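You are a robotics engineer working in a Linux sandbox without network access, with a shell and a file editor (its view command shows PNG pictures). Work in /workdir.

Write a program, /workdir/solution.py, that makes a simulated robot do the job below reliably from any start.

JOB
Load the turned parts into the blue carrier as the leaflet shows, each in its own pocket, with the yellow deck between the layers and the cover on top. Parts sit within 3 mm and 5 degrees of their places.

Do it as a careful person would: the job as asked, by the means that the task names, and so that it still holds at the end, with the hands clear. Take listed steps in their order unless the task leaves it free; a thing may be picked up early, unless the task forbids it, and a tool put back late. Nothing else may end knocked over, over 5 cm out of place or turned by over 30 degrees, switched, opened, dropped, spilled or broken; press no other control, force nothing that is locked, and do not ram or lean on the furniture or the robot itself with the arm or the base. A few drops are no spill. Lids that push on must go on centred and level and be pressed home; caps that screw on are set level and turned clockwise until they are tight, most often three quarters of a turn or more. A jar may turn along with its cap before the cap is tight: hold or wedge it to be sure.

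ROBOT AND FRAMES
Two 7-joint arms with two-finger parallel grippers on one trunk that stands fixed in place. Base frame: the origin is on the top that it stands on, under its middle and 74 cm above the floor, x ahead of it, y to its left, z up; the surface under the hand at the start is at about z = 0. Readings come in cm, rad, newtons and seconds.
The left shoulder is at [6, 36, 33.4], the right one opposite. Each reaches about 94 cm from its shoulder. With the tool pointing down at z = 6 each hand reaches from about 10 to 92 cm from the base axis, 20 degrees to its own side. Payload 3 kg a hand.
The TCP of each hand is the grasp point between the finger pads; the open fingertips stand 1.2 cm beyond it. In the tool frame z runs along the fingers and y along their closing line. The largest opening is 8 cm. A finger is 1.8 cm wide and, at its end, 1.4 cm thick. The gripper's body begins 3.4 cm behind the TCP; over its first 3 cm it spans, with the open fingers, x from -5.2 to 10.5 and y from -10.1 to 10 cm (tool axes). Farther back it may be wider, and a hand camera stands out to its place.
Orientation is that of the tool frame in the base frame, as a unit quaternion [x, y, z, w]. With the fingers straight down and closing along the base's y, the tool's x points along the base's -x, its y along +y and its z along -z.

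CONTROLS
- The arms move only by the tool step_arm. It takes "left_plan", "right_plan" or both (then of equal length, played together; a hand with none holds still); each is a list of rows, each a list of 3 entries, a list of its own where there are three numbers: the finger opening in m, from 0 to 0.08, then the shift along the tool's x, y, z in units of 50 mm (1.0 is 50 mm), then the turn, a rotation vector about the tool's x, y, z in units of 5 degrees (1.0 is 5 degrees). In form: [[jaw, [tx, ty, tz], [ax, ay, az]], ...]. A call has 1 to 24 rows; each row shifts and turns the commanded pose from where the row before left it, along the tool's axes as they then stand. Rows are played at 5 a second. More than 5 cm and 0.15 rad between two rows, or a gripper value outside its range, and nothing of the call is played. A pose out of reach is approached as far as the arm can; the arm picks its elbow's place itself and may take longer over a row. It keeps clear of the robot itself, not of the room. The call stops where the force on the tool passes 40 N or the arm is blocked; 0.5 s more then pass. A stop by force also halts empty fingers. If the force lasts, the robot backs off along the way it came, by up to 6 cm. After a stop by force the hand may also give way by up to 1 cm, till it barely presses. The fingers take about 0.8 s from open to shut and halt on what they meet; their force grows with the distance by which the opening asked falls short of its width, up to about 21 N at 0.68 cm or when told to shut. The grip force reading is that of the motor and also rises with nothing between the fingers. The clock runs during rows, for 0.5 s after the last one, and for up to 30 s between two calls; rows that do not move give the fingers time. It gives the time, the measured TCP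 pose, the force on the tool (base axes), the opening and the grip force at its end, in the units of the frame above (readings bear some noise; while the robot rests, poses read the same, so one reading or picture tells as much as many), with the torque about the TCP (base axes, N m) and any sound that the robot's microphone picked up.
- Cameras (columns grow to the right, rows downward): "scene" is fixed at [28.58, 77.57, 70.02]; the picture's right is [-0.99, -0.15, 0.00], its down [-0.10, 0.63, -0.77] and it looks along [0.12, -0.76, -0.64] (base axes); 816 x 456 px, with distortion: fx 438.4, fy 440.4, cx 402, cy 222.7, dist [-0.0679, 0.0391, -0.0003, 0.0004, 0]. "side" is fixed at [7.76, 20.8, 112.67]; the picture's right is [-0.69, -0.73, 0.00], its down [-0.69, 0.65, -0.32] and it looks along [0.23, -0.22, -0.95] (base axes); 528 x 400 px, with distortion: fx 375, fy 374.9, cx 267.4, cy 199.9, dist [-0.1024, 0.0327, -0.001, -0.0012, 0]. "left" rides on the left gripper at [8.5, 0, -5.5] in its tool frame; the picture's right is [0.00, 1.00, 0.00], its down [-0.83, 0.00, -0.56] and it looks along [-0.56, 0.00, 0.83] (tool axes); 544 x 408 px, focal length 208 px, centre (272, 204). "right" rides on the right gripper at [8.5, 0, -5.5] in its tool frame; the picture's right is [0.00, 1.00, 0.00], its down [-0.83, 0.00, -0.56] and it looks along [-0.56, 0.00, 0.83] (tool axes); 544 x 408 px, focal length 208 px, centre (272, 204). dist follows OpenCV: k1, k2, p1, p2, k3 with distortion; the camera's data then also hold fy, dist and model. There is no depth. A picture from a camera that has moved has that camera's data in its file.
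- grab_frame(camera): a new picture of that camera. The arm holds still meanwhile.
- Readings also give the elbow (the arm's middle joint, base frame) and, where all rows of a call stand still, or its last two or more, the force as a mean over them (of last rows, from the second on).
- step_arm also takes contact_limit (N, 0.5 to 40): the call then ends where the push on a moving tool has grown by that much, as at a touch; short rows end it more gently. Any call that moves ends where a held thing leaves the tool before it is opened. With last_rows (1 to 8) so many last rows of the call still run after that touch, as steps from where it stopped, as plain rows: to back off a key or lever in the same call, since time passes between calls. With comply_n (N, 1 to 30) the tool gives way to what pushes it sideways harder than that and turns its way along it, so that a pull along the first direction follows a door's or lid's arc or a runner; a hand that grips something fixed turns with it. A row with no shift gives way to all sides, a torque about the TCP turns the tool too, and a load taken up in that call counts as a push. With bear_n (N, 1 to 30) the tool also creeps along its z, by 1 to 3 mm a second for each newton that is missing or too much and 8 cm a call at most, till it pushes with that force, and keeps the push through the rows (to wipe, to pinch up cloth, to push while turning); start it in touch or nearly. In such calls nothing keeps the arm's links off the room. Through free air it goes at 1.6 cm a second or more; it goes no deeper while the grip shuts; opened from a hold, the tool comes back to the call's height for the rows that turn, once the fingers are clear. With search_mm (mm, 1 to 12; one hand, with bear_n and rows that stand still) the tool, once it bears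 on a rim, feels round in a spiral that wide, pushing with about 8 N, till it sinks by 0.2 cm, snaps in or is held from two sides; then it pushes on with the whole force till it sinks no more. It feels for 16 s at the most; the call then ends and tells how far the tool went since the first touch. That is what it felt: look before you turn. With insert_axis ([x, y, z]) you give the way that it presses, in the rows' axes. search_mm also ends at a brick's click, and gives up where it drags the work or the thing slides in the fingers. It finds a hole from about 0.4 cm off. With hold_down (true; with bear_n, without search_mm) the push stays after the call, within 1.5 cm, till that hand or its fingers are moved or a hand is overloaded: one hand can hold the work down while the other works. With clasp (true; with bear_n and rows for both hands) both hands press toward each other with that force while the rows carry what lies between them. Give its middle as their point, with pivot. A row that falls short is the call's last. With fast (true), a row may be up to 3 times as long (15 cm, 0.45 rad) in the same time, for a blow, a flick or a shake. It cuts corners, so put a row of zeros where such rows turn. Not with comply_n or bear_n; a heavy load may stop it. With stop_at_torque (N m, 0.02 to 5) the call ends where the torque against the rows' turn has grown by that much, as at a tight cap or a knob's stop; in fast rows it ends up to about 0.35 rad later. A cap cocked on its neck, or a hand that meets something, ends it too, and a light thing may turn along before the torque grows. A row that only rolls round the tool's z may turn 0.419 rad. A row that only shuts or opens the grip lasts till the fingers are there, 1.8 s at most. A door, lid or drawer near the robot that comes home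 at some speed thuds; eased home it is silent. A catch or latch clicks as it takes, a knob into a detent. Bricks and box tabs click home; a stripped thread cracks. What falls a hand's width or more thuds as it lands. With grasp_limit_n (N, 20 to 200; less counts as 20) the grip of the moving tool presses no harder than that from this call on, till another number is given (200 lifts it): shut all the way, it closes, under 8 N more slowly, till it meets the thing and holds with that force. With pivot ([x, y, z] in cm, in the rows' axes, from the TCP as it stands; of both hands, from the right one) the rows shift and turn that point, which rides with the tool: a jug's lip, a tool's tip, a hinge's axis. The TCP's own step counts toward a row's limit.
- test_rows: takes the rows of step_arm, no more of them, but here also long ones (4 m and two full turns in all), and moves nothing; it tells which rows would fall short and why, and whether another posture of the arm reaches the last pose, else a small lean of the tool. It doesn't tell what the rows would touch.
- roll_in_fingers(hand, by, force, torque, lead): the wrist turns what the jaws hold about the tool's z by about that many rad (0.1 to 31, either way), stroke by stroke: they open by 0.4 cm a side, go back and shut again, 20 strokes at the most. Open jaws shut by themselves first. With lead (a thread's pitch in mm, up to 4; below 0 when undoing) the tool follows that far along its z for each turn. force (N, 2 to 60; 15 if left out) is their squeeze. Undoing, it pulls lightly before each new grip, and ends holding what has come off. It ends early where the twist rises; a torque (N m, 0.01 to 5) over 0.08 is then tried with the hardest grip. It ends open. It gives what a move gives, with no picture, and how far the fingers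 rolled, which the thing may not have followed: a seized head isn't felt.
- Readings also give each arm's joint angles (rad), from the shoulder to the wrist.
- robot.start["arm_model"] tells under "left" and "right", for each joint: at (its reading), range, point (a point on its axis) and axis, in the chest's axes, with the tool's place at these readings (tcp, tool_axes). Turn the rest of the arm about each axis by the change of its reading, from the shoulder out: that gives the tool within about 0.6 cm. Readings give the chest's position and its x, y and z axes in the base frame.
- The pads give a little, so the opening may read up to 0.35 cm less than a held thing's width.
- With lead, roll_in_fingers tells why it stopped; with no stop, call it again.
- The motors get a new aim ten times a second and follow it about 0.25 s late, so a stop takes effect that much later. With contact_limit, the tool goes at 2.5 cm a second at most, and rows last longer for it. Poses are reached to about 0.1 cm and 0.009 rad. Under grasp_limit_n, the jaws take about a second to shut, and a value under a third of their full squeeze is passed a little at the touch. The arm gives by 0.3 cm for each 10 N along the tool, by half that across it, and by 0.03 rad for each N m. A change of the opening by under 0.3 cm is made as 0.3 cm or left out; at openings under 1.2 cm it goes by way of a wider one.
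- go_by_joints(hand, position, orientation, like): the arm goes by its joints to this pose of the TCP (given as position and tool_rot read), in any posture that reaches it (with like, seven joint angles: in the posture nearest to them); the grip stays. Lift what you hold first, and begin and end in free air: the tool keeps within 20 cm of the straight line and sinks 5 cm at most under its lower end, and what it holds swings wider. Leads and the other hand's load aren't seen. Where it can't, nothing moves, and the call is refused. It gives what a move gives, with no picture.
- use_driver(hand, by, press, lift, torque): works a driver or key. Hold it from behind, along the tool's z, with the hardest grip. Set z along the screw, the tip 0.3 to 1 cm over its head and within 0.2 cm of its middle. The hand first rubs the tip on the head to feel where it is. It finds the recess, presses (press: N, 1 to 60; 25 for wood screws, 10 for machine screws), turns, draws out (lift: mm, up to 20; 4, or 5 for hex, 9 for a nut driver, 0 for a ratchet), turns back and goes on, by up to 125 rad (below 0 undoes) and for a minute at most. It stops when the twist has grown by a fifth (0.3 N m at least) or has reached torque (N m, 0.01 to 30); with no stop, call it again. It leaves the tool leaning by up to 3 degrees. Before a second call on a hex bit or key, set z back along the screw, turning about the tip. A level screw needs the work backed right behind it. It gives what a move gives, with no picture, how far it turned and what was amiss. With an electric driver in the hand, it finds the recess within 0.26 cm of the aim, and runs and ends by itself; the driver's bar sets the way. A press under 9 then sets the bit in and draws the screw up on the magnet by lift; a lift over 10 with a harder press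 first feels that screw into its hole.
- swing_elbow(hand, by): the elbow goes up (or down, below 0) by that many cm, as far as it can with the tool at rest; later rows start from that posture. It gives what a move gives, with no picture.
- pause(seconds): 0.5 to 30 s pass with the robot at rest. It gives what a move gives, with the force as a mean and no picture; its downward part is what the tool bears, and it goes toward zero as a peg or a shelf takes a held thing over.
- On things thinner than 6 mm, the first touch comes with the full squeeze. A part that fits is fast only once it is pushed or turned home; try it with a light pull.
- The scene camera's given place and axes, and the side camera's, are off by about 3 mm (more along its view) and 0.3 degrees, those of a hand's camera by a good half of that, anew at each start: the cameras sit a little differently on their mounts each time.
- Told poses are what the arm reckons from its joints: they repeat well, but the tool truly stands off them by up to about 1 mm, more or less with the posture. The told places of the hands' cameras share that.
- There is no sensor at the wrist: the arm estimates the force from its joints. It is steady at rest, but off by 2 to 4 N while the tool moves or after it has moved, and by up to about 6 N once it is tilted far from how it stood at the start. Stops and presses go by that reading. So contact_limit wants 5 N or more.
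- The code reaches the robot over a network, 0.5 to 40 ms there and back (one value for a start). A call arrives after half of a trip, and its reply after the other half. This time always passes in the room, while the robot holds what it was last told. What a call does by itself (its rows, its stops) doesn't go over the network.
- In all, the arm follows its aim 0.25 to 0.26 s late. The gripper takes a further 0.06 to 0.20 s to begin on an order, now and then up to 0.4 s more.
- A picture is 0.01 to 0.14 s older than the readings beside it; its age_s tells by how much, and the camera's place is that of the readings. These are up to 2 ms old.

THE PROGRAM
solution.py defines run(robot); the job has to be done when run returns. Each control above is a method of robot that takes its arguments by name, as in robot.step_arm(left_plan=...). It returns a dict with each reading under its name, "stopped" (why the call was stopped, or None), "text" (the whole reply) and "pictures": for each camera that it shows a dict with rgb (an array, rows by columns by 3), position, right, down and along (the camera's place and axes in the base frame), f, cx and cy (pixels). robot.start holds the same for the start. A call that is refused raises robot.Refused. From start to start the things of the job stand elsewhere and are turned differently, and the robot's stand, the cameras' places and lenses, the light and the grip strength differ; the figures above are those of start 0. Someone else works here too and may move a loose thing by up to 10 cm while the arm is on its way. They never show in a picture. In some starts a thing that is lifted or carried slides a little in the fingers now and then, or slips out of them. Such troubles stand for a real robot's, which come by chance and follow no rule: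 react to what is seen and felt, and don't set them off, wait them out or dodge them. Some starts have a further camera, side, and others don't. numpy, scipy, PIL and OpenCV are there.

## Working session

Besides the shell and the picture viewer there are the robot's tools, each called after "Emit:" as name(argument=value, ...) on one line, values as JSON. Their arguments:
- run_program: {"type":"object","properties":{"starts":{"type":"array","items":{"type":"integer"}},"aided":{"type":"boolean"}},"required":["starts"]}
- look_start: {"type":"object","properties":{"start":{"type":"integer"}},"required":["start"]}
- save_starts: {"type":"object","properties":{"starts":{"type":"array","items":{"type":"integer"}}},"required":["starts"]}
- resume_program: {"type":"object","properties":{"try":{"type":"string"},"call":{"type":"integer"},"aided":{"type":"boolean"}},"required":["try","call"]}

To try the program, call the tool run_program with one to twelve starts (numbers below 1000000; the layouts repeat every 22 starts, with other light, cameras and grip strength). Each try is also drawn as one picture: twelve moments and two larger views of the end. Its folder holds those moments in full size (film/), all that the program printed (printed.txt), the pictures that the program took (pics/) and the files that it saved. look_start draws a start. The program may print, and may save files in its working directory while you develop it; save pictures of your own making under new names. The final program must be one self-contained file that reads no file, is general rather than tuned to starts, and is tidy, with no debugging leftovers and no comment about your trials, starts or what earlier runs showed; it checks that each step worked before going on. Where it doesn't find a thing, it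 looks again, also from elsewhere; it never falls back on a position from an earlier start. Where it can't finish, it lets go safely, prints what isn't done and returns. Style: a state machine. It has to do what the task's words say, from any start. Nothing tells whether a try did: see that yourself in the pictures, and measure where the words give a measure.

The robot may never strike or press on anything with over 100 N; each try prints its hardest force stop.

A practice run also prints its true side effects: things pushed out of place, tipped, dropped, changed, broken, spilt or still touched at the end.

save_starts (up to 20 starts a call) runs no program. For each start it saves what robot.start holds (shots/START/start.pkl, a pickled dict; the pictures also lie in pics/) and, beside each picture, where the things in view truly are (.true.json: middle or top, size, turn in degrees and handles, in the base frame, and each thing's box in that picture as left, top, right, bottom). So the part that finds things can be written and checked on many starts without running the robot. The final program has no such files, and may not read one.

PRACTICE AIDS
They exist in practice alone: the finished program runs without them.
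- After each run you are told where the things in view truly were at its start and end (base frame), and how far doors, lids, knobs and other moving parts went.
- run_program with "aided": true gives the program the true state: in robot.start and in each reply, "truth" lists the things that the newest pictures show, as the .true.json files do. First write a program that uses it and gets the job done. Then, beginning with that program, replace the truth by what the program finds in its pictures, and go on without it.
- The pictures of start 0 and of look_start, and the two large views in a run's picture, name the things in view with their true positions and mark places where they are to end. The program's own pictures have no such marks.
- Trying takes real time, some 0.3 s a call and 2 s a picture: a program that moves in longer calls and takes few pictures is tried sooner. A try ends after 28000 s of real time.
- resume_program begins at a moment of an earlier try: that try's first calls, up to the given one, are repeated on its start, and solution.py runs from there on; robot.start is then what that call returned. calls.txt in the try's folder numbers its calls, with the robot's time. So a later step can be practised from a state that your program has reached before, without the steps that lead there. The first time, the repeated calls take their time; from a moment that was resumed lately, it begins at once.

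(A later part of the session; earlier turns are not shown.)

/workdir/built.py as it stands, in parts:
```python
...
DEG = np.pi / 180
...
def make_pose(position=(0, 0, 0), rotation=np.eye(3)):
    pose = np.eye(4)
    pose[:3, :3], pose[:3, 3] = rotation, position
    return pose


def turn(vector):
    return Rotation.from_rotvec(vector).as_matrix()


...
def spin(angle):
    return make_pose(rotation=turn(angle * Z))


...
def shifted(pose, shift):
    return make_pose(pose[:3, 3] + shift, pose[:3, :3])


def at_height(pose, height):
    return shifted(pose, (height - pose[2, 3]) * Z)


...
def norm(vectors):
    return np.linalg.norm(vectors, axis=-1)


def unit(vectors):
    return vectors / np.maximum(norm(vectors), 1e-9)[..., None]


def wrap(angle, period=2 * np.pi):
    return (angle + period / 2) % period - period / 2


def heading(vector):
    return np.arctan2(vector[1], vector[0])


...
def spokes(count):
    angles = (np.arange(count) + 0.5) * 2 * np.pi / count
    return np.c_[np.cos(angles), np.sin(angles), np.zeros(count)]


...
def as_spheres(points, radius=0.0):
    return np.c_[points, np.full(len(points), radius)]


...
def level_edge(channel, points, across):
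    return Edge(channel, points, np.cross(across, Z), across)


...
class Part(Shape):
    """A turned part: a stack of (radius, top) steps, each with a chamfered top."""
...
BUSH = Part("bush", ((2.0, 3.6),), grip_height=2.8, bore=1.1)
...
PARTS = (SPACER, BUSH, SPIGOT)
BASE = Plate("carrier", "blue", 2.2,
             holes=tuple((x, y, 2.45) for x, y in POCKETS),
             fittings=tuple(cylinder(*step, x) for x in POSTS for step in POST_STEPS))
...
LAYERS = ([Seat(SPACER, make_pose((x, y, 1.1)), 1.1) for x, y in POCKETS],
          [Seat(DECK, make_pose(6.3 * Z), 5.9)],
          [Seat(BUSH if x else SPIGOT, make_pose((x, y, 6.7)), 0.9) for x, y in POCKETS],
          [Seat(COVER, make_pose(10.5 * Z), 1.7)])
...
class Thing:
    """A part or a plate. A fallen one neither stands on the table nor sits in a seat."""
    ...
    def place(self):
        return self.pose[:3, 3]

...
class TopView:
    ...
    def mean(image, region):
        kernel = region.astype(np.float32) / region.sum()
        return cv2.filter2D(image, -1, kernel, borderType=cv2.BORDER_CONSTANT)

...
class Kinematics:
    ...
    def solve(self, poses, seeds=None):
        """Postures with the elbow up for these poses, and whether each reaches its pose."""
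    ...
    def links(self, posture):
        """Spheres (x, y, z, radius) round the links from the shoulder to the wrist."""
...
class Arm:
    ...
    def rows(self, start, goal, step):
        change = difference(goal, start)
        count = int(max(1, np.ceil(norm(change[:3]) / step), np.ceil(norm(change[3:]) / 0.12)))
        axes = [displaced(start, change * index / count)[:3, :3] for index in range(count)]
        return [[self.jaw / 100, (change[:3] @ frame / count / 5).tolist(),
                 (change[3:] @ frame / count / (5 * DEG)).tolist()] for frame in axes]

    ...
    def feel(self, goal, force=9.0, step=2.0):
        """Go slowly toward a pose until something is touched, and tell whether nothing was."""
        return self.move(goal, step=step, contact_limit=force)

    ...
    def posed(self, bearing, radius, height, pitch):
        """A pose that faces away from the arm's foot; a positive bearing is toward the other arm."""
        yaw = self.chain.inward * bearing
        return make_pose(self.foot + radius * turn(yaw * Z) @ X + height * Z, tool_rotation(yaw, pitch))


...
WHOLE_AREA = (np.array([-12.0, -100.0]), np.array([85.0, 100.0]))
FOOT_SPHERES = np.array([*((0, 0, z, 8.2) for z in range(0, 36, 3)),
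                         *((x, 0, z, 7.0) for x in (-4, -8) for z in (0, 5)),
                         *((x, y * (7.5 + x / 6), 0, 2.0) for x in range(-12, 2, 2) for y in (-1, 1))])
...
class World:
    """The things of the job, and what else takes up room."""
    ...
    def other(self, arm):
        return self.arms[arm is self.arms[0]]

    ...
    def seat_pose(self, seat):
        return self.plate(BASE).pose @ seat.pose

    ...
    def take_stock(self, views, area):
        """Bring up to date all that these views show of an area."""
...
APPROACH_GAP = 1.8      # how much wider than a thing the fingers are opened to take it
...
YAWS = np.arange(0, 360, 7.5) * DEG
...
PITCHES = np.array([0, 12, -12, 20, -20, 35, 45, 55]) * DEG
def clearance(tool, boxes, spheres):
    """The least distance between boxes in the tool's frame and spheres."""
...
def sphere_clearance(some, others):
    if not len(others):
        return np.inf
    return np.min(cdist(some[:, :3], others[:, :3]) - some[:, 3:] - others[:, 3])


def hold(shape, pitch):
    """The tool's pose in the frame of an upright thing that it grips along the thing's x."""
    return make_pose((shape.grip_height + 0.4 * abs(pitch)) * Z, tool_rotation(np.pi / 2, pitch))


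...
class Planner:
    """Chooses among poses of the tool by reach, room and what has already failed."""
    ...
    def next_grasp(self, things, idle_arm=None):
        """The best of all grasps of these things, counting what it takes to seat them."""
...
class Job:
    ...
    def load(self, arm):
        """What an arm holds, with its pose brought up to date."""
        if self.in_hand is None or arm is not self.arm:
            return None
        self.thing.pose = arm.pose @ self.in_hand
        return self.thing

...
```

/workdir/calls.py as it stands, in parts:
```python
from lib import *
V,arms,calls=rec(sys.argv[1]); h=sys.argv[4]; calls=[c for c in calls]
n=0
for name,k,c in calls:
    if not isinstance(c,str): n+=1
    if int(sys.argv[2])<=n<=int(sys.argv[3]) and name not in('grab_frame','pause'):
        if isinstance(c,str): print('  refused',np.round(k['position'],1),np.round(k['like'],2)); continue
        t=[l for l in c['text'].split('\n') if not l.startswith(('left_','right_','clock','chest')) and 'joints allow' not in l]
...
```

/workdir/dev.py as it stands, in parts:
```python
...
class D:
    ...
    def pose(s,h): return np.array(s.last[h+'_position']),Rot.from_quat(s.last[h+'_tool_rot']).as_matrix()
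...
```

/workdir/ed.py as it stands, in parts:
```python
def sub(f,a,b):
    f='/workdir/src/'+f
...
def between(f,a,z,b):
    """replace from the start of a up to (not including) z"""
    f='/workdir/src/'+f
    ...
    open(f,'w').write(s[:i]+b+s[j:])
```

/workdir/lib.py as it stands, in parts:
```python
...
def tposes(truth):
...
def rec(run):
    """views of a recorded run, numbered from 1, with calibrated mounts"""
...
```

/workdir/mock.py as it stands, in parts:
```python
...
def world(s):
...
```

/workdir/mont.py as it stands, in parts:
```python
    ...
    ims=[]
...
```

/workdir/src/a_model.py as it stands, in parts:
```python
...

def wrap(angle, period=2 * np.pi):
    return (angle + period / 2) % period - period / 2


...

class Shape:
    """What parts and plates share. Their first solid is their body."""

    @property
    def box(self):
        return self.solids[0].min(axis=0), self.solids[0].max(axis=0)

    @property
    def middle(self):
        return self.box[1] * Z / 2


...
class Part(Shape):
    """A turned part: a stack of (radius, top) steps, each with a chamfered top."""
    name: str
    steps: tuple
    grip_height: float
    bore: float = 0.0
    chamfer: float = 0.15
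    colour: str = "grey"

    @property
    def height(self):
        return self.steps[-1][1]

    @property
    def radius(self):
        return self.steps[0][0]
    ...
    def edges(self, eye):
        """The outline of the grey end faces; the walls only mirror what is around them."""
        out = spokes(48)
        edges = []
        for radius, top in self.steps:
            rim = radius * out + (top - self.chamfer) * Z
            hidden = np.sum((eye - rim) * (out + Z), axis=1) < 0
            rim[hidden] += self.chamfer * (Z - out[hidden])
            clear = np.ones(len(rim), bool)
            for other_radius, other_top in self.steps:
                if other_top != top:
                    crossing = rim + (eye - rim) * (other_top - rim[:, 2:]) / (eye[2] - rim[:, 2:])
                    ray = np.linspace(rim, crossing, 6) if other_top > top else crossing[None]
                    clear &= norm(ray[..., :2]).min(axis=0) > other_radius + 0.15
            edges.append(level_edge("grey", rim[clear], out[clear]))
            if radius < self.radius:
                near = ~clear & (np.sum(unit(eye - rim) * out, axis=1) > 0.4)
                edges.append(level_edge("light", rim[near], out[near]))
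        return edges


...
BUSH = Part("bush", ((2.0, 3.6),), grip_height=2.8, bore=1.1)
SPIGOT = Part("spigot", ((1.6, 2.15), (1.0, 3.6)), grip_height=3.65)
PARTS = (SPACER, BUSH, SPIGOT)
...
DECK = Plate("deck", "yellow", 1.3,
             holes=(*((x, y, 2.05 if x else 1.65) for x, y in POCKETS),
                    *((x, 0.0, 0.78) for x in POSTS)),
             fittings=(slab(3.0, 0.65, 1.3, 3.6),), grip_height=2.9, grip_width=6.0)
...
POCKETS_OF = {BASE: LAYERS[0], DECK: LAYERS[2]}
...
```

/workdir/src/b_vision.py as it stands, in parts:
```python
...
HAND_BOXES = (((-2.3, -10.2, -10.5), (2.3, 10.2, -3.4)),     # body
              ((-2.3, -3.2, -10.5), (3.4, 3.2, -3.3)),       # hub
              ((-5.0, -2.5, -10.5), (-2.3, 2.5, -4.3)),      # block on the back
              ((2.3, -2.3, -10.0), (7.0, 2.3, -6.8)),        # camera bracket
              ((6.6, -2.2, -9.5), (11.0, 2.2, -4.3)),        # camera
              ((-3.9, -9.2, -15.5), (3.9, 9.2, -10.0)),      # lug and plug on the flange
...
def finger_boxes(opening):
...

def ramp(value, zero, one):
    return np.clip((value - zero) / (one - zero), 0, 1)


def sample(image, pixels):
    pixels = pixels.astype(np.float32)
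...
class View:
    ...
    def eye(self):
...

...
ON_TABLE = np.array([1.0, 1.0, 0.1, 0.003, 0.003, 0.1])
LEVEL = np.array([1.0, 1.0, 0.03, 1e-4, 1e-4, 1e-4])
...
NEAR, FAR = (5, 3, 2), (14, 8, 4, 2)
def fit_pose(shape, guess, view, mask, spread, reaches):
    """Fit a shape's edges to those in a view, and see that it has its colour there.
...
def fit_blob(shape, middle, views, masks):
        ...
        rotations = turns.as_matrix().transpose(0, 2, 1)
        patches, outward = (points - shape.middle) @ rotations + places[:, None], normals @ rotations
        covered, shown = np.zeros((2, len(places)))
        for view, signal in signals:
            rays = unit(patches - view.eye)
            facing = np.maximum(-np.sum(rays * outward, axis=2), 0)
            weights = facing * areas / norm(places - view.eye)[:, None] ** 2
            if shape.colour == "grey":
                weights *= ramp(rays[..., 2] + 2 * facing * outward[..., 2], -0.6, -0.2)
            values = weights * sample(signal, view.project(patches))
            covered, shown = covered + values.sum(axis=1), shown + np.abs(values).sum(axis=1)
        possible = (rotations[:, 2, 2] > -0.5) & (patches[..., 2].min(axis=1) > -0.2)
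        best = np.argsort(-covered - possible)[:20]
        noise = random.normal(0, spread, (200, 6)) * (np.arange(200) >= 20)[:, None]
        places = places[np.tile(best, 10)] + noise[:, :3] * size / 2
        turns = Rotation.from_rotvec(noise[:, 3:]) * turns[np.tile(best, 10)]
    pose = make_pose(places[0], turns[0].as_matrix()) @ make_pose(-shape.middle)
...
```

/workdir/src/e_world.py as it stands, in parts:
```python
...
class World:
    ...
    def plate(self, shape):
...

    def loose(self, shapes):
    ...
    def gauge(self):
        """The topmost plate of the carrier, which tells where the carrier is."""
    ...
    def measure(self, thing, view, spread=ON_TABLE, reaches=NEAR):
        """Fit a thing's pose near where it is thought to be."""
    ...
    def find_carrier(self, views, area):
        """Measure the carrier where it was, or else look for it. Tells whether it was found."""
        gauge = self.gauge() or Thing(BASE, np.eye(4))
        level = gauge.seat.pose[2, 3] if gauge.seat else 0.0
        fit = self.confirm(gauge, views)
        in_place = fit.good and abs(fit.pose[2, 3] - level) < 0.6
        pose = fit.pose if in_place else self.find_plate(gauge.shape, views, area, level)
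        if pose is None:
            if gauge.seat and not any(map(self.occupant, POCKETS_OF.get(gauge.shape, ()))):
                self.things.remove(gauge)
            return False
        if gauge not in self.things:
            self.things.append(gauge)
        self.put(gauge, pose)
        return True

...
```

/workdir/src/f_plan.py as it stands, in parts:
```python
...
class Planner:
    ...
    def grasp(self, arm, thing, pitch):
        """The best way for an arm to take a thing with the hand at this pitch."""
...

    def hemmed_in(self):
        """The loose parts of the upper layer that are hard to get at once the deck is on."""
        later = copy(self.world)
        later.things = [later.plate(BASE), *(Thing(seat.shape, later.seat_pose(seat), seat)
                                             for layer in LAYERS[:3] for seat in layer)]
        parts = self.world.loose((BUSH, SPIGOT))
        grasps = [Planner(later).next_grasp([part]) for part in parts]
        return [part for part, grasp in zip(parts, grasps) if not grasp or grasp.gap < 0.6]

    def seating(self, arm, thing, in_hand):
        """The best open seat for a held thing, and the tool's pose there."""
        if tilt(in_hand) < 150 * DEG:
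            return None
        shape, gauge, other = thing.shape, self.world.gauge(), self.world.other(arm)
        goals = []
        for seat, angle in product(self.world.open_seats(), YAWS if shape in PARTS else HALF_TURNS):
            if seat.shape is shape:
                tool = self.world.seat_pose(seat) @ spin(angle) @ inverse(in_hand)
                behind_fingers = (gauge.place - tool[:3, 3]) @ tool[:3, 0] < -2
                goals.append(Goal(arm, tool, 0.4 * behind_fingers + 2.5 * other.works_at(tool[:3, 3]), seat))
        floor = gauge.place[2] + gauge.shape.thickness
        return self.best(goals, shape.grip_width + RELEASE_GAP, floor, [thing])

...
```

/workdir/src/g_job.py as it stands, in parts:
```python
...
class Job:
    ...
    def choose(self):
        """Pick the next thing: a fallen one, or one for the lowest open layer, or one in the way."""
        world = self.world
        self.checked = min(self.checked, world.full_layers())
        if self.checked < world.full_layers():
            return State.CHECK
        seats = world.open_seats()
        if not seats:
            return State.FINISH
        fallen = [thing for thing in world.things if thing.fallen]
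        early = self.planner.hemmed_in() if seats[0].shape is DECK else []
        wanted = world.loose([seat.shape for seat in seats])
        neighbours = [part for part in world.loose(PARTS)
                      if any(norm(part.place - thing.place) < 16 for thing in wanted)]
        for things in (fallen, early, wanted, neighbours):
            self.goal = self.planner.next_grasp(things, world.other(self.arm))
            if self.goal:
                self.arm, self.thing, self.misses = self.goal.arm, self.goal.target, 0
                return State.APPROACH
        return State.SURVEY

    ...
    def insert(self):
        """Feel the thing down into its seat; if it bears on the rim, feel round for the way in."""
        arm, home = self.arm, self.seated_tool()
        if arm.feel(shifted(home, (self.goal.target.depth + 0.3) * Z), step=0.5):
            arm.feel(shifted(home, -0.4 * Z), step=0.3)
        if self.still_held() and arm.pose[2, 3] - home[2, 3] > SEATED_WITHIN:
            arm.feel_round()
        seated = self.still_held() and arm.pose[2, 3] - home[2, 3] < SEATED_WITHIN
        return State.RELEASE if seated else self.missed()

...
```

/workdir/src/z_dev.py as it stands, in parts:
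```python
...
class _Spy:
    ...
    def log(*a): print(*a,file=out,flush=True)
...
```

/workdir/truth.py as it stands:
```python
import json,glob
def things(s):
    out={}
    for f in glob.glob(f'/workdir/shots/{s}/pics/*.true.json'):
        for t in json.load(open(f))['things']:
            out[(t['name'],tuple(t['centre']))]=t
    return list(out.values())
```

```bash
cd /workdir && cat > t_bias.py <<'E'
from lib import *
import re
out=[]
for f in sorted(glob.glob(f'runs/{sys.argv[1]}*/log.txt')):
    run=f.split('/')[1]; V,arms,calls=rec(run); st=''; A={}
    for l in open(f):
        if re.match('[A-Z_]+ t=',l): st=l.split()[0]
        m=re.match(r'   fit#(\d+) (spacer|bush|spigot)',l)
        if m and st=='GRASP' and 'BAD' not in l:
            n=int(m[1]); sh=[p for p in PARTS if p.name==m[2]][0]; v=V[n]
            c=[p for s,p in tposes(v.truth) if s is sh]
            if not c: continue
            T=make_pose(min(c,key=lambda p:norm(p[:3,3]-v.tool[:3,3]))[:3,3]); x=np.cross(v.tool[:3,1],-Z)
            fs=[fit_pose(sh,T,V[n-1],V[n-1].unhidden,ON_TABLE,NEAR)]+[fit_pose(sh,T,v,v.unhidden,np.array([1,1,z,1e-4,1e-4,1e-4]),NEAR) for z in(0.003,0.03,0.3)]
            if not all(q.good for q in fs): continue
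            e=[(q.pose[:3,3]-T[:3,3])@x for q in fs]+[q.pose[2,3] for q in fs[2:]]
            out.append((run[-3:]+v.arm.name[0],sh.name,np.arcsin(v.tool[2,0])/DEG,e))
        if l.startswith('   bias'):
            w=l.split(); out.append((run[-3:]+w[1][0],'g'+w[2],float(w[3]),[float(w[7])]))
pickle.dump(out,open('tmp/bias.pkl','wb'))
for nm in('spacer','bush','spigot'):
    for lo,hi in((-5,5),(5,90)):
        a=np.array([np.array(e)-np.r_[[np.nanmean([g[3][0] for g in out if g[0]==k and g[1] in('gspacer','gbush','gspigot')])]*4,0,0] for k,n,p,e in out if n==nm and lo<p<hi]); print(nm,lo,len(a),a.mean(0),a.std(0))
E
python t_bias.py 015; grep -n "stop" runs/015_start110/log.txt | grep -v "as much as" | cut -c1-250
```

```text
spacer -5 51 [ 0.084  0.184  0.155  0.03  -0.016 -0.088] [0.073 0.097 0.088 0.064 0.007 0.037]
spacer 5 24 [ 0.084  0.125  0.119  0.074 -0.009 -0.09 ] [0.064 0.064 0.063 0.061 0.006 0.068]
bush -5 30 [ 0.092  0.171  0.155  0.044 -0.01  -0.076] [0.103 0.139 0.132 0.097 0.006 0.041]
bush 5 26 [ 0.085  0.109  0.106  0.071 -0.004 -0.074] [0.073 0.084 0.083 0.077 0.004 0.09 ]
spigot -5 18 [ 0.052  0.076  0.058 -0.088 -0.014 -0.121] [0.091 0.078 0.075 0.07  0.006 0.041]
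spigot 5 12 [ 0.051  0.062  0.06   0.022 -0.003 -0.11 ] [0.09  0.068 0.066 0.049 0.003 0.107]
184:   stop step_arm ['contact_limit'] stopped in row 23 (right hand): the force on the tool passed its limit at 40 N (the readings are from after th
```

```bash
cd /workdir && sed -n 176,200p runs/015_start110/log.txt | cut -c1-260; cat > t_bias.py <<'E'
from lib import *
import re
P=NS(c=.15,lo=None,hi=None)
def edges(self, eye):
    out = spokes(48); edges = []; c=P.c
    for radius, top in self.steps:
        rim = radius * out + (top - c) * Z
        if P.lo is None: hid = 1.0*(np.sum((eye - rim) * (out + Z), axis=1) < 0)
        else:
            rays=unit(rim-eye); rz=rays[:,2]-np.minimum(np.sum(rays*(out+Z),axis=1),0); hid=ramp(rz,P.hi,P.lo)
            hid=np.maximum(hid,np.sum((eye - rim) * (out + Z), axis=1) < 0)
        rim += c * (Z - out)*hid[:,None]
        clear = np.ones(len(rim), bool)
        for other_radius, other_top in self.steps:
            if other_top != top:
                crossing = rim + (eye - rim) * (other_top - rim[:, 2:]) / (eye[2] - rim[:, 2:])
                ray = np.linspace(rim, crossing, 6) if other_top > top else crossing[None]
                clear &= norm(ray[..., :2]).min(axis=0) > other_radius + 0.15
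        edges.append(level_edge("grey", rim[clear], out[clear]))
        if radius < self.radius:
            near = ~clear & (np.sum(unit(eye - rim) * out, axis=1) > 0.4)
            edges.append(level_edge("light", rim[near], out[near]))
    return edges
Part.edges=edges
VAR=[(.15,None,None),(.2,None,None),(.25,None,None),(.15,-.5,0),(.2,-.5,0),(.15,-.3,.3),(.2,-.3,.3),(.25,-.5,0)]
out=[]
for f in sorted(glob.glob(f'runs/{sys.argv[1]}*/log.txt')):
    run=f.split('/')[1]; V,arms,calls=rec(run); st=''; A={}
    for l in open(f):
        if re.match('[A-Z_]+ t=',l): st=l.split()[0]
        m=re.match(r'   fit#(\d+) (spacer|bush|spigot)',l)
        if m and st=='GRASP' and 'BAD' not in l:
            n=int(m[1]); sh=[p for p in PARTS if p.name==m[2]][0]; v=V[n]
            c=[p for s,p in tposes(v.truth) if s is sh]
            if not c: continue
            T=make_pose(min(c,key=lambda p:norm(p[:3,3]-v.tool[:3,3]))[:3,3]); x=np.cross(v.tool[:3,1],-Z); E=[]
            for P.c,P.lo,P.hi in VAR:
                fs=[fit_pose(sh,T,V[n-1],V[n-1].unhidden,ON_TABLE,NEAR)]+[fit_pose(sh,T,v,v.unhidden,np.array([1,1,z,1e-4,1e-4,1e-4]),NEAR) for z in(0.03,0.3)]
                E.append([(q.pose[:3,3]-T[:3,3])@x for q in fs]+[fs[2].pose[2,3]]+[q.share for q in fs])
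            out.append((run[-3:]+v.arm.name[0],sh.name,np.arcsin(v.tool[2,0])/DEG,np.array(E)))
        if l.startswith('   bias'):
            w=l.split(); out.append((run[-3:]+w[1][0],'g'+w[2],float(w[3]),[float(w[7])]))
np.set_printoptions(precision=2)
for nm in('spacer','bush','spigot'):
    a=np.array([e-np.r_[[np.nanmean([g[3][0] for g in out if g[0]==k and g[1] in('gspacer','gbush','gspigot')])]*3,0,0,0,0] for k,n,p,e in out if n==nm and -5<p<90])
    for i,w in enumerate(VAR): print(nm,w,a[:,i].mean(0),a[:,i,:4].std(0))
E
python t_bias.py 015
```

```text
  > right deck [ 31.44 -10.     9.17] yaw -0 pitch -0 cost 3.9 [ 1.64 18.89] [ 0.8  -0.3   0.    2.82 -0.01  0.62  0.8 ] cpu 0.4
ALIGN t=308 call 224 pic 47
   feel right [ 34.55 -10.    16.22] True miss [-0.03  0.01  0.05] [-0.04  0.19  0.28] w 5.98 F [-0.7, 0.6, -3.9]
   held#48 deck d [ 0.02  0.   -0.01] [ 0.06  0.02 -0.05] true-err [-0.01 -0.03  0.06] tilt 0
   fit#48 carrier 79 79 1.00  d [ 0.01  0.   -0.02] [-0.   -0.   -0.07] true-err [ 0.   -0.04 -0.08] tilt 0
   bias right deck -0 0.01 -0.03 0.06 -0.0 -0.04 -0.08
INSERT t=312 call 227 pic 48
   feel right [ 31.54 -10.    15.31] True miss [0.01 0.02 0.  ] [0.02 0.22 0.29] w 5.98 F [0.6, 0.0, -4.5]
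   stop step_arm ['contact_limit'] stopped in row 23 (right hand): the force on the tool passed its limit at 40 N (the readings are from after th
   feel right [ 31.54 -10.     8.71] False miss [0.07 0.04 0.53] [ 0.13 -0.01 -0.05] w 5.98 F [-3.0, -2.2, 3.3]
RELEASE t=319 call 229 pic 48
   fit#49 deck 203 196 0.97  d [0.1  0.07 0.08] [0.12 0.14 0.05] true-err [ 0.01 -0.07  0.  ] tilt 0
CHOOSE t=323 call 234 pic 49
CHECK t=323 call 234 pic 49
   15 cover(49.3,-29.1) deck*(31.5,-10.0) carrier(31.5,-10.0) spigot(8.2,-20.3) spacer*(27.5,-2.8) spacer*(35.5,-10.0) spacer*(35.5,-2.8) spacer*(27.5,-10.0) spacer*(27.4,-17.2) spacer*(35.4,-17.2) bush(16.1,-47.3) bush(52.3,29.9) bush(29.5,-45.3) bush(41.0,29
CHOOSE t=332 call 244 pic 52
  > right spigot [36.83 11.56  3.65] yaw -127 pitch -0 cost 0.7 [ 2.14 12.23] [ 1.    0.24 -0.    2.15  0.    0.75 -3.06] cpu 1.5
APPROACH t=332 call 244 pic 52
   fit#53 spigot 36 36 1.00  d [ 0.05 -0.31 -0.01] [-0. -0. -0.] true-err [-0.02 -0.15 -0.01] tilt 0
GRASP t=341 call 248 pic 53
   feel right [36.88 11.25  3.65] True miss [-0.04  0.02 -0.02] [-0.15 -0.21 -0.05] w 3.83 F [0.5, 1.2, 0.4]
   fit#54 spigot 78 76 0.97  d [ 0.06  0.02 -0.01] [-0.  0. -0.] true-err [ 0.04 -0.12 -0.01] tilt 0
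   width 1.87 in_hand [0.05 0.   3.64]
CARRY t=349 call 255 pic 54
   held#55 spigot d [ 0.   -0.08  0.  ] [0. 0. 0.] true-err [-0.09 -0.17 -0.04] tilt 0
spacer (0.15, None, None) [ 0.09  0.14  0.05 -0.09  0.99  0.92  0.93] [0.07 0.08 0.07 0.05]
spacer (0.2, None, None) [ 0.07  0.1   0.05 -0.05  0.99  0.93  0.93] [0.07 0.08 0.07 0.05]
spacer (0.25, None, None) [ 0.05  0.06  0.06 -0.    0.99  0.94  0.94] [0.07 0.08 0.07 0.05]
spacer (0.15, -0.5, 0) [ 0.05  0.14  0.07 -0.06  0.99  0.95  0.94] [0.07 0.08 0.07 0.04]
spacer (0.2, -0.5, 0) [ 0.02  0.1   0.09 -0.01  0.99  0.94  0.95] [0.07 0.08 0.07 0.04]
spacer (0.15, -0.3, 0.3) [ 0.06  0.16  0.12 -0.03  0.99  0.93  0.93] [0.07 0.08 0.06 0.05]
spacer (0.2, -0.3, 0.3) [0.04 0.11 0.14 0.03 0.99 0.87 0.89] [0.07 0.08 0.07 0.06]
spacer (0.25, -0.5, 0) [-0.    0.06  0.1   0.04  0.99  0.94  0.94] [0.07 0.08 0.06 0.04]
bush (0.15, None, None) [ 0.09  0.13  0.06 -0.08  0.99  0.92  0.93] [0.09 0.11 0.09 0.07]
bush (0.2, None, None) [ 0.07  0.09  0.06 -0.03  0.99  0.93  0.93] [0.09 0.11 0.09 0.07]
bush (0.25, None, None) [0.06 0.04 0.06 0.01 0.99 0.94 0.94] [0.09 0.11 0.09 0.07]
bush (0.15, -0.5, 0) [ 0.06  0.13  0.08 -0.04  0.99  0.95  0.96] [0.09 0.12 0.09 0.05]
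bush (0.2, -0.5, 0) [0.03 0.08 0.1  0.01 0.99 0.96 0.97] [0.09 0.11 0.09 0.05]
bush (0.15, -0.3, 0.3) [0.06 0.14 0.14 0.01 0.98 0.94 0.95] [0.09 0.12 0.1  0.05]
bush (0.2, -0.3, 0.3) [0.04 0.09 0.16 0.07 0.98 0.89 0.91] [0.09 0.12 0.09 0.07]
bush (0.25, -0.5, 0) [0.   0.04 0.1  0.07 0.99 0.96 0.97] [0.09 0.11 0.09 0.05]
spigot (0.15, None, None) [ 0.05  0.06 -0.05 -0.12  1.    0.94  0.94] [0.09 0.07 0.09 0.08]
spigot (0.2, None, None) [ 0.04  0.02 -0.06 -0.09  1.    0.94  0.95] [0.09 0.07 0.09 0.08]
spigot (0.25, None, None) [ 0.02 -0.02 -0.06 -0.05  1.    0.94  0.95] [0.09 0.08 0.09 0.08]
spigot (0.15, -0.5, 0) [ 0.03  0.05 -0.04 -0.07  1.    0.94  0.95] [0.09 0.07 0.08 0.09]
spigot (0.2, -0.5, 0) [ 0.01  0.   -0.05 -0.02  1.    0.94  0.94] [0.09 0.07 0.08 0.1 ]
spigot (0.15, -0.3, 0.3) [ 0.02  0.05 -0.01  0.01  0.96  0.93  0.94] [0.09 0.07 0.09 0.17]
spigot (0.2, -0.3, 0.3) [-0.    0.02 -0.    0.09  0.9   0.85  0.9 ] [0.09 0.08 0.09 0.21]
spigot (0.25, -0.5, 0) [-0.01 -0.04 -0.05  0.03  0.99  0.92  0.92] [0.09 0.08 0.09 0.12]
```

```bash
cd /workdir && python - <<'E'
import pickle,re,glob,numpy as np
s,c=pickle.load(open('runs/015_start110/rec.pkl','rb'))
for i in (227,228,229): print(c[i][0],{k:(len(v),v[-1]) if 'plan' in k else v for k,v in c[i][1].items()},c[i][2]['text'][:600].replace('\n',' | '),'\n')
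print(c[52][2]['text'][:500])
E
grep -n -A3 "^CHOOSE" runs/015_start115/log.txt | grep ">" | cut -c1-150; grep -n -B3 -A8 "CHOOSE t=653" runs/015_start121/log.txt | cut -c1-420
```

```text
step_arm {'right_plan': (7, [0.0, [0.08580397462315317, -6.232528988178281e-05, 0.025923653860302504], [0.0010933297938056032, -0.0033997791433056784, 0.004433162252582352]]), 'contact_limit': 9.0} clock: 313.7 | left_position: [23.76, 74.05, 32.99] | left_tool_rot: [-0.532, 0.837, -0.069, -0.11] | left_contact_force: [-0.2, 0.8, -1.0] | left_moment: [-0.03, 0.02, 0.04] | left_width: 5.63 | left_gripper_force: 0.1 | left_joint angles: [-1.134, -0.222, 0.002, 2.283, -0.002, 1.342, 0.0] | left_elbow: [6.5, 37.0, 65.99] | right_position: [31.55, -9.98, 15.31] | right_tool_rot: [-0.002, 1.0, -0.001, 0.003] | right_contact_force: [0.6, 0.0, -4.5] | right_moment: [0.17, -0.01, 0.11] | right_width: 5.98 | right_gripper_force: 40.0 | right_joint angles: [0.747, -0.187, 0.052, 2.838, 0.01, 0.487, 0.785] | right_elbow: [7.29, -3 

step_arm {'right_plan': (23, [0.0, [0.0006000766495586408, 6.286916332619663e-05, 0.057393394732146975], [8.533177325181624e-05, -0.0009346285206277557, 0.0012778894826122244]]), 'contact_limit': 9.0} clock: 318.9 | left_position: [23.76, 74.05, 32.99] | left_tool_rot: [-0.532, 0.837, -0.069, -0.11] | left_contact_force: [-0.1, 0.7, -1.2] | left_moment: [-0.07, 0.03, 0.03] | left_width: 5.63 | left_gripper_force: 0.0 | left_joint angles: [-1.134, -0.222, 0.002, 2.283, -0.002, 1.342, 0.0] | left_elbow: [6.5, 37.0, 65.99] | right_position: [31.61, -9.96, 9.24] | right_tool_rot: [0.001, 1.0, 0.0, 0.005] | right_contact_force: [-3.0, -2.2, 3.3] | right_moment: [1.28, -0.07, 0.16] | right_width: 5.98 | right_gripper_force: 40.7 | right_joint angles: [0.726, 0.037, 0.063, 2.836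, -0.038, 0.26, 0.827] | right_elbow: [12.68, -29.4 

step_arm {'right_plan': (1, [0.06880000000000001, [0, 0, 0], [0, 0, 0]])} clock: 319.9 | left_position: [23.76, 74.04, 32.99] | left_tool_rot: [-0.532, 0.837, -0.069, -0.11] | left_contact_force: [-0.2, 0.8, -1.2] | left_mean force: [-0.19, 0.66, -1.18] | left_moment: [-0.05, 0.02, 0.03] | left_width: 5.63 | left_gripper_force: 0.0 | left_joint angles: [-1.134, -0.222, 0.002, 2.283, -0.002, 1.342, 0.0] | left_elbow: [6.5, 37.0, 65.99] | right_position: [31.61, -9.96, 9.25] | right_tool_rot: [0.001, 1.0, 0.001, 0.005] | right_contact_force: [0.4, 1.3, 1.6] | right_mean force: [0.21, 0.89, 0.78] | right_moment: [-0.21, -0.02, 0.17] | right_width: 6.89 | right_gripper_force: 0.1 | right_joint angles: [ 

clock: 72.6
left_position: [27.51, -9.91, 4.88]
left_tool_rot: [0.66, 0.751, -0.001, -0.003]
left_contact_force: [-0.1, -1.2, -1.3]
left_moment: [0.06, 0.05, 0.1]
left_width: 4.73
left_gripper_force: 39.8
left_joint angles: [1.129, 0.431, 0.003, 2.349, 0.009, 0.365, -0.318]
left_elbow: [14.8, 17.3, 58.61]
right_position: [23.85, -74.05, 33.03]
right_tool_rot: [0.531, 0.837, 0.072, -0.111]
right_contact_force: [-0.7, 0.9, 1.5]
right_moment: [0.05, -0.17, -0.03]
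right_width: 8.01
right_gripper_for
5-  > left spacer [ 12.76 -16.42   3.8 ] yaw -90 pitch 0 cost 0.5 [2.56 3.88] [ 1.44  0.15 -0.    2.29  0.    0.71 -0.13] cpu 1.1
17-  > left spacer [ 16.12 -16.48   3.79] yaw -90 pitch -0 cost 0.2 [2.8  6.59] [ 1.38  0.16 -0.    2.26  0.    0.72 -0.19] cpu 1.0
43-  > right spacer [ 35.22 -57.68   3.8 ] yaw -0 pitch 0 cost 1.7 [5.75 9.62] [-0.64 -0.3   0.    2.82  0.    0.63 -0.64] cpu 1.8
67-  > right spacer [ 31.88 -31.08   3.94] yaw -30 pitch 20 cost 3.5 [ 2.64 12.88] [ 0.1  -0.48 -0.03  2.92  0.22  1.    0.46] cpu 5.7
91-  > left spacer [29.35 39.17  3.93] yaw 15 pitch 20 cost 4.7 [5.87 8.83] [-0.15 -0.55 -0.01  2.96  0.04  1.07  0.08] cpu 5.6
115-  > left spacer [10.81 -1.47  3.94] yaw -187 pitch -20 cost 5.1 [2.22 8.58] [ 1.35 -0.19 -0.02  2.68  0.44  0.83 -2.27] cpu 4.4
138-  > right spacer [13.86 20.89  3.94] yaw -262 pitch -20 cost 5.9 [2.3  2.32] [ 1.43  0.19  0.02  2.35  0.31  0.28 -0.54] cpu 2.1
164-  > right deck [49.26 13.85  2.94] yaw -186 pitch -0 cost 1.0 [8.4  5.67] [ 0.86  0.49  0.    1.76  0.    0.89 -2.19] cpu 7.9
190-  > right bush [32.25 22.96  2.79] yaw -232 pitch 0 cost 0.6 [ 2.96 21.01] [ 1.15  0.45  0.    1.83 -0.    0.87 -1.07] cpu 1.4
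213-  > right spigot [35.62 13.94  3.65] yaw -128 pitch -0 cost 0.5 [ 3.58 15.08] [ 1.04  0.28  0.    2.09  0.    0.77 -3.02] cpu 1.7
236-  > right bush [22.81 22.92  2.8 ] yaw -225 pitch 0 cost 1.4 [ 1.29 12.45] [ 1.29  0.36  0.    1.96  0.    0.82 -1.06] cpu 1.0
248-  > right bush [22.98 23.48  2.8 ] yaw -218 pitch -0 cost 2.1 [ 1.03 12.61] [ 1.29  0.38  0.    1.94  0.    0.82 -1.19] cpu 1.3
272-  > right bush [ 32.28 -41.04   2.88] yaw -15 pitch 12 cost 3.2 [ 6.27 17.29] [-0.19 -0.53 -0.01  2.96  0.01  0.92  0.06] cpu 1.6
297-  > right bush [ 17.32 -49.3    3.05] yaw -45 pitch 35 cost 12.9 [ 2.69 10.49] [-0.84 -0.54  0.    2.97 -0.03  1.32 -0.03] cpu 5.1
311-  > right bush [ 25.51 -63.91   2.88] yaw -52 pitch 12 cost 2.2 [15.99  2.48] [-0.96 -0.27  0.    2.74 -0.01  0.88 -0.03] cpu 1.3
368-CHOOSE t=642 call 449 pic 88
369-CHECK t=642 call 449 pic 88
370-   14 cover(49.8,-34.1) deck*(31.3,-20.0) carrier(31.3,-20.0) spacer*(27.3,-20.0) spacer*(35.3,-20.0) spacer*(27.3,-12.8) spacer*(27.3,-27.2) spacer*(35.3,-27.2) spacer*(35.3,-12.8) bush*(27.3,-12.8) bush*(35.3,-12.8) bush*(35.3,-27.2) spigot*(35.3,-20.0) spigot*(27.3,-20.0)
371:CHOOSE t=653 call 459 pic 91
372-SURVEY t=653 call 459 pic 91
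373-   15 cover(49.8,-34.1) deck*(31.4,-19.9) carrier(31.4,-19.9) spacer*(27.4,-19.9) spacer*(35.4,-19.9) spacer*(27.4,-12.7) spacer*(27.4,-27.1) spacer*(35.4,-27.1) spacer*(35.4,-12.7) bush*(27.4,-12.7) bush*(35.4,-12.7) bush*(35.4,-27.1) spigot*(35.4,-19.9) spigot*(27.4,-19.9) bush*(27.4,-27.1)
374-CHOOSE t=687 call 487 pic 99
375-CHECK t=687 call 487 pic 99
376-   15 cover(49.8,-34.1) deck*(31.3,-20.0) carrier(31.3,-20.0) spacer*(27.3,-20.0) spacer*(35.3,-20.0) spacer*(27.3,-12.8) spacer*(27.3,-27.2) spacer*(35.3,-27.2) spacer*(35.3,-12.8) bush*(27.3,-12.8) bush*(35.3,-12.8) bush*(35.3,-27.2) spigot*(35.3,-20.0) spigot*(27.3,-20.0) bush*(27.3,-27.2)
377-CHOOSE t=700 call 498 pic 102
378-  > right cover [ 49.83 -34.06   2.4 ] yaw -6 pitch 12 cost 4.9 [2.01 0.8 ] [ 0.04  0.   -0.    2.43  0.04  0.91  0.11] cpu 0.5
379-APPROACH t=700 call 498 pic 102
```

```bash
cd /workdir && python - <<'E'
import pickle
s,c=pickle.load(open('runs/015_start110/rec.pkl','rb'))
print(c[228][2]['stopped'], c[228][2]['text'].split('chest axes')[1][80:600])
E
cat > t_why.py <<'E'
from lib import *
def why(W,th,pitches=PITCHES):
    for arm in W.arms:
        for pitch in pitches:
            tools=[th.pose@spin(a)@hold(th.shape,pitch) for a in YAWS]; hov=[at_height(t,19) for t in tools]
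            lo,ok=arm.chain.solve(tools); hi,ok2=arm.chain.solve(hov,lo); other=W.other(arm)
            groups={'fixed':W.fixed,'ofoot':FOOT_SPHERES+[*other.foot,1.8],'olinks':other.parked_links+[0,0,0,2.8]}
            for t in W.things:
                if t is not th: groups[t.shape.name+str(t.place[:2].round())]=as_spheres(np.concatenate(t.solids))
            boxes=[*HAND_BOXES,*finger_boxes(th.shape.grip_width+APPROACH_GAP)]; R=[]
            for i in np.nonzero(ok&ok2)[0]:
                L=np.r_[arm.chain.links(lo[i]),arm.chain.links(hi[i])]
                g=[(min(clearance(t,boxes,S) for t in(tools[i],shifted(tools[i],4*Z),hov[i])),'hand-'+k) for k,S in groups.items()]+[(sphere_clearance(L,S[norm(S[:,:2]-arm.foot[:2])>13]),'link-'+k) for k,S in groups.items()]
                g.sort(); R.append((round(g[0][0],2),g[0][1],round(wrap(heading(tools[i][:3,1])-np.pi/2)/DEG),round(g[1][0],2),g[1][1]))
            print(arm.name,round(pitch/DEG),ok.sum(),(ok&ok2).sum(),*[' '.join(map(str,r)) for r in sorted(R)[::-1][:2]],sep=' | ')
if __name__=='__main__':
    V,arms,calls=rec(sys.argv[1]); W=World(arms); W.take_stock(V[1:9],WHOLE_AREA)
    th=min(W.things,key=lambda t:norm(t.place[:2]-np.array(sys.argv[2:4],float))); W.things=[t for t in W.things if t is th or t.shape not in PARTS]; why(W,th)
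E
python t_why.py 015_start115 21 -27
```

```text
stopped in row 23 (right hand): the force on the tool passed its limit at 40 N (the readings are from after the stop); the commanded pose is now the measured one st at 40 N
stopped in row 23 (right hand): the force on the tool passed its limit at 40 N (the readings are from after the stop); the commanded pose is now the measured one
left | 0 | 43 | 43 | -2.49 hand-olinks -143 -0.79 link-olinks | -2.53 hand-olinks -150 -0.79 link-olinks
left | 12 | 44 | 44 | -3.07 hand-olinks -8 -2.02 link-olinks | -3.11 hand-olinks -15 -2.32 link-olinks
left | -12 | 42 | 42 | 0.0 hand-carrier[ 32. -10.] -143 0.02 hand-olinks | -0.13 hand-olinks -135 0.43 link-olinks
left | 20 | 46 | 44 | -2.09 hand-olinks 90 -0.39 hand-ofoot | -2.79 link-olinks -15 -2.45 hand-olinks
left | -20 | 41 | 40 | 0.53 link-olinks -120 0.72 hand-olinks | 0.17 hand-olinks -113 0.46 hand-carrier[ 32. -10.]
left | 35 | 45 | 45 | -1.16 hand-olinks 97 -0.58 hand-ofoot | -1.42 hand-olinks -23 -1.12 link-olinks
left | 45 | 33 | 33 | -0.58 hand-ofoot -38 -0.36 hand-olinks | -0.65 hand-olinks -30 0.0 hand-carrier[ 32. -10.]
left | 55 | 28 | 28 | -0.11 hand-olinks 37 0.0 hand-carrier[ 32. -10.] | -0.16 hand-olinks 30 0.0 hand-carrier[ 32. -10.]
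right | 0 | 0 | 0
right | 12 | 0 | 0
right | -12 | 0 | 0
right | 20 | 0 | 0
right | -20 | 0 | 0
right | 35 | 11 | 8 | 0.0 hand-carrier[ 32. -10.] 60 2.71 hand-fixed | 0.0 hand-carrier[ 32. -10.] 52 2.56 hand-fixed
right | 45 | 22 | 15 | 0.0 hand-carrier[ 32. -10.] 82 4.27 hand-fixed | 0.0 hand-carrier[ 32. -10.] 75 4.6 hand-fixed
right | 55 | 27 | 20 | 0.53 hand-carrier[ 32. -10.] 105 1.2 hand-fixed | 0.0 hand-carrier[ 32. -10.] 97 2.35 hand-fixed
```

```bash
cd /workdir && cat > t_map.py <<'E'
from lib import *
import lib
from mock import world
from multiprocessing import Pool
job=world(5); W=job.world
def cell(a):
    cy,full,park,r,b,extra=a
    lib.PITCHES=np.array([0, 12, -12, 20, -20, 35, 45, 55]+extra)*DEG
    for arm in job.arms: arm.parking=arm.posed(park*DEG,42,33,15*DEG); arm.parked_links=arm.chain.links(arm.chain.solve(arm.parking)[0])
    base=Thing(BASE,make_pose((31.5,cy,0),turn(-np.pi/2*Z))); W.things=[base]
    W.things+=[Thing(s.shape,W.seat_pose(s),s) for l in LAYERS[:full] for s in l]
    p=job.arms[1].foot+r*spin(b*DEG)[:3,0]
    if abs(p[0]-31.5)<9.5 and abs(p[1]-cy)<16.3: return '#'
    g=Planner(W).next_grasp([Thing(BUSH,make_pose(p))])
    return 'X' if not g else g.arm.name[0] if g.gap>.6 else g.arm.name[0].upper()
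if __name__=='__main__':
    RS=(12,15,18,21); BS=range(-30,100,12); rows=[[] for r in RS]
    with Pool(2) as P:
        for cfg in eval(sys.argv[1]):
            for i,r in enumerate(RS): rows[i].append(''.join(P.map(cell,[(*cfg[:3],r,b,cfg[3]) for b in BS])))
    print(sys.argv[1]); [print(r,*x,sep='   ') for r,x in zip(RS,rows)]
E
export OMP_NUM_THREADS=1 OPENBLAS_NUM_THREADS=1; time python t_map.py "[(cy,f,-65,[]) for cy in (0,-10,-20) for f in (0,3)]"; time python t_map.py "[(cy,f,-100,[]) for cy in (0,-10,-20) for f in (0,3)]"
```

```text
[(cy,f,-65,[]) for cy in (0,-10,-20) for f in (0,3)]
12   rrrrrrrrrrr   rrrrrrrrrrr   rrrrRRRrrrr   rrrrXXXRrrr   rrRXXrrrrrr   rRXXXXXRrrr
15   rrrrrrrrrrr   rrrrrrrrrrr   rrrrrrrrrrr   rrrrRXXXrrr   rrrXXrrrrrr   rrRXXXXXrrr
18   rrrrrrrllll   rrrrrrrllll   rrrrrllllll   rrrrrXXXlll   rrr##Xrllll   rrr##XXXlll
21   rrrrrllllll   rrrrrllllll   rrrrr#lllll   rrrrr#Xllll   rrr###lllll   rrr###Xllll
[(cy,f,-100,[]) for cy in (0,-10,-20) for f in (0,3)]
12   rrrrrrrrrrr   rrrrrrrrrrr   rrrrRRRrrrr   rrrrXXXRrrr   rrRXXrrrrrr   rRXXXXXRrrr
15   rrrrrrrlllr   rrrrrrrlllr   rrrrrrrlllr   rrrrRXLlllr   rrrXXrrlllr   rrRXXXXXllr
18   rrrrrllllll   rrrrrllllll   rrrrrllllll   rrrrrXXXlll   rrr##llllll   rrr##XXXlll
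21   rrrrrllllll   rrrrrllllll   rrrrr#lllll   rrrrr#XLlll   rrr###lllll   rrr###Xllll
real	2m15.429s
user	3m53.304s
sys	0m20.942s

real	2m20.435s
user	3m59.629s
sys	0m20.658s
```

```bash
cd /workdir && python - <<'E'
from ed import *
sub('a_model.py','''            hidden = np.sum((eye - rim) * (out + Z), axis=1) < 0
            rim[hidden] += self.chamfer * (Z - out[hidden])
''','''            rim += self.chamfer * (Z - out) * (1 - gleam(unit(rim - eye), unit(out + Z)))[:, None]
''')
sub('a_model.py','''    chamfer: float = 0.15
    colour: str = "grey"''','''    chamfer: float = 0.25
    colour: str = "grey"''')
sub('a_model.py','grip_height=3.65)','grip_height=3.65, chamfer=0.2)')
sub('a_model.py','''class Shape:
''','''def gleam(rays, normals):
    """How grey steel looks along these rays: it does where it mirrors the room, not the table."""
    facing = np.maximum(-np.sum(rays * normals, axis=-1), 0)
    return ramp(rays[..., 2] + 2 * facing * normals[..., 2], -0.55, -0.05) * (facing > 0)


class Shape:
''')
sub('b_vision.py','''def ramp(value, zero, one):
    return np.clip((value - zero) / (one - zero), 0, 1)


''','')
sub('a_model.py','''def wrap(angle''','''def ramp(value, zero, one):
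    return np.clip((value - zero) / (one - zero), 0, 1)


def wrap(angle''')
sub('b_vision.py','weights *= ramp(rays[..., 2] + 2 * facing * outward[..., 2], -0.6, -0.2)','weights *= gleam(rays, outward)')
between('f_plan.py','    def hemmed_in(','    def seating(','''    def hemmed_in(self):
        """The loose parts that will be hard to get at once the carrier is full."""
        later, base = copy(self.world), self.world.plate(BASE)
        later.things = [base, *(Thing(seat.shape, later.seat_pose(seat), seat)
                                for layer in LAYERS[:3] for seat in layer)]
        parts = [part for part in self.world.loose(PARTS) if norm(part.place - base.place) < 26]
        grasps = [Planner(later).next_grasp([part]) for part in parts]
        return [part for part, grasp in zip(parts, grasps) if not grasp or grasp.gap < 0.6]

''')
sub('g_job.py','''        early = self.planner.hemmed_in() if seats[0].shape is DECK else []
''','')
sub('g_job.py','for things in (fallen, early, wanted, neighbours):','for things in (fallen, self.planner.hemmed_in(), wanted, neighbours):')
sub('e_world.py','''            if gauge.seat and not any(map(self.occupant, POCKETS_OF.get(gauge.shape, ()))):
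                self.things.remove(gauge)
''','''            laden = any(map(self.occupant, POCKETS_OF.get(gauge.shape, ())))
            if gauge.seat and not laden and (fit.good or fit.refuted):
                self.things.remove(gauge)
''')
sub('g_job.py','''        if arm.feel(shifted(home, (self.goal.target.depth + 0.3) * Z), step=0.5):
            arm.feel(shifted(home, -0.4 * Z), step=0.3)
''','''        for height, step in ((self.goal.target.depth + 0.3, 0.5), (0.3, 0.3), (-0.4, 0.15)):
            if not arm.feel(shifted(home, height * Z), step=step):
                break
''')
E
./build.sh; grep -n -B5 -A7 "GRASP t=366" runs/015_start129/log.txt | cut -c1-200; python calls.py 015_start129 244 247 right; python - <<'E'
from lib import *
V,arms,calls=rec('015_start121'); W=World(arms); W.things=[Thing(BASE,make_pose((31.3,-20,0),turn(-np.pi/2*Z)))]
W.things+=[Thing(s.shape,W.seat_pose(s),s) for l in LAYERS[:3] for s in l]
vs=V[89:92]; print(W.find_carrier(vs,WHOLE_AREA),W.gauge().place)
for t in W.things[-6:]:
    print(t.shape.name,t.place[:2],[(f.shown,f.count,(f.pose[:2,3]-t.place[:2]).round(2).tolist()) for f in (W.measure(t,v,LEVEL) for v in vs)])
E
```

```text
1788 solution.py
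177-   15 cover(49.4,-29.1) deck(49.8,6.0) carrier(31.5,-10.1) spigot(30.0,27.9) spacer*(27.6,-2.9) spacer*(27.5,-17.3) spacer*(35.5,-10.1) spacer*(35.5,-17.3) spacer*(35.6,-2.9) bush(10.2,-50.5) bush
178-CHOOSE t=343 call 238 pic 50
179-  > right spigot [ 14.15 -25.51   4.04] yaw -262 pitch 55 cost 8.2 [1.59 4.7 ] [ 1.32 -0.41  0.04  2.98 -0.28  1.5  -0.2 ] cpu 10.4
180-APPROACH t=343 call 238 pic 50
181-   fit#51 spigot 48 48 1.00  d [ 0.04 -0.    0.01] [ 0.  0. -0.] true-err [ 0.1  -0.01  0.01] tilt 0
182:GRASP t=366 call 245 pic 51
183-CHOOSE t=368 call 247 pic 51
184-  > right spigot [ 14.2  -25.51   4.05] yaw 60 pitch 55 cost 7.6 [ 0.98 10.65] [ 0.98 -0.33  0.01  2.9  -0.05  1.53 -0.04] cpu 11.0
185-APPROACH t=368 call 247 pic 51
186-   fit#52 spigot 48 48 1.00  d [-0.07 -0.05  0.01] [0. 0. 0.] true-err [ 0.02 -0.06  0.02] tilt 0
187-GRASP t=384 call 252 pic 52
188-   feel right [ 14.12 -25.56   4.05] True miss [-0.01 -0.02  0.  ] [-0.06  0.12 -0.19] w 3.84 F [0.5, -1.2, -1.0]
189-   fit#53 spigot 48 48 1.00  d [-0.04  0.   -0.  ] [-0.  0. -0.] true-err [-0.02 -0.05  0.02] tilt 0
246 step 367.0 [ 14.19 -25.53  16.07] [1.1, -0.7, -0.1] 3.84 right hand out of reach, approached as far as the arm can: row 2 (row 2: the arm would meet the robot's body; short by 2.0 cm and 0.0 rad)
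247 step 367.7 [ 14.18 -25.49  18.96] [0.5, -1.1, -0.6] 3.84 
True [ 31.269 -19.98    6.201]
bush [ 27.266 -12.782] [(48, 48, [0.33, -0.08]), (48, 48, [0.32, 0.13]), (48, 41, [0.08, -0.02])]
bush [ 35.266 -12.778] [(48, 48, [0.32, -0.04]), (48, 48, [0.4, 0.12]), (48, 48, [0.14, -0.03])]
spigot [ 27.269 -19.982] [(65, 57, [0.17, -0.07]), (35, 31, [0.18, 0.06]), (37, 33, [-0.06, -0.03])]
spigot [ 35.269 -19.978] [(42, 38, [0.28, -0.09]), (55, 51, [0.41, 0.01]), (53, 48, [0.13, -0.08])]
bush [ 27.273 -27.182] [(48, 48, [0.29, -0.04]), (48, 46, [0.37, 0.03]), (48, 48, [0.13, 0.0])]
bush [ 35.273 -27.178] [(48, 48, [0.23, -0.15]), (48, 47, [0.35, -0.08]), (48, 46, [0.04, -0.06])]
```

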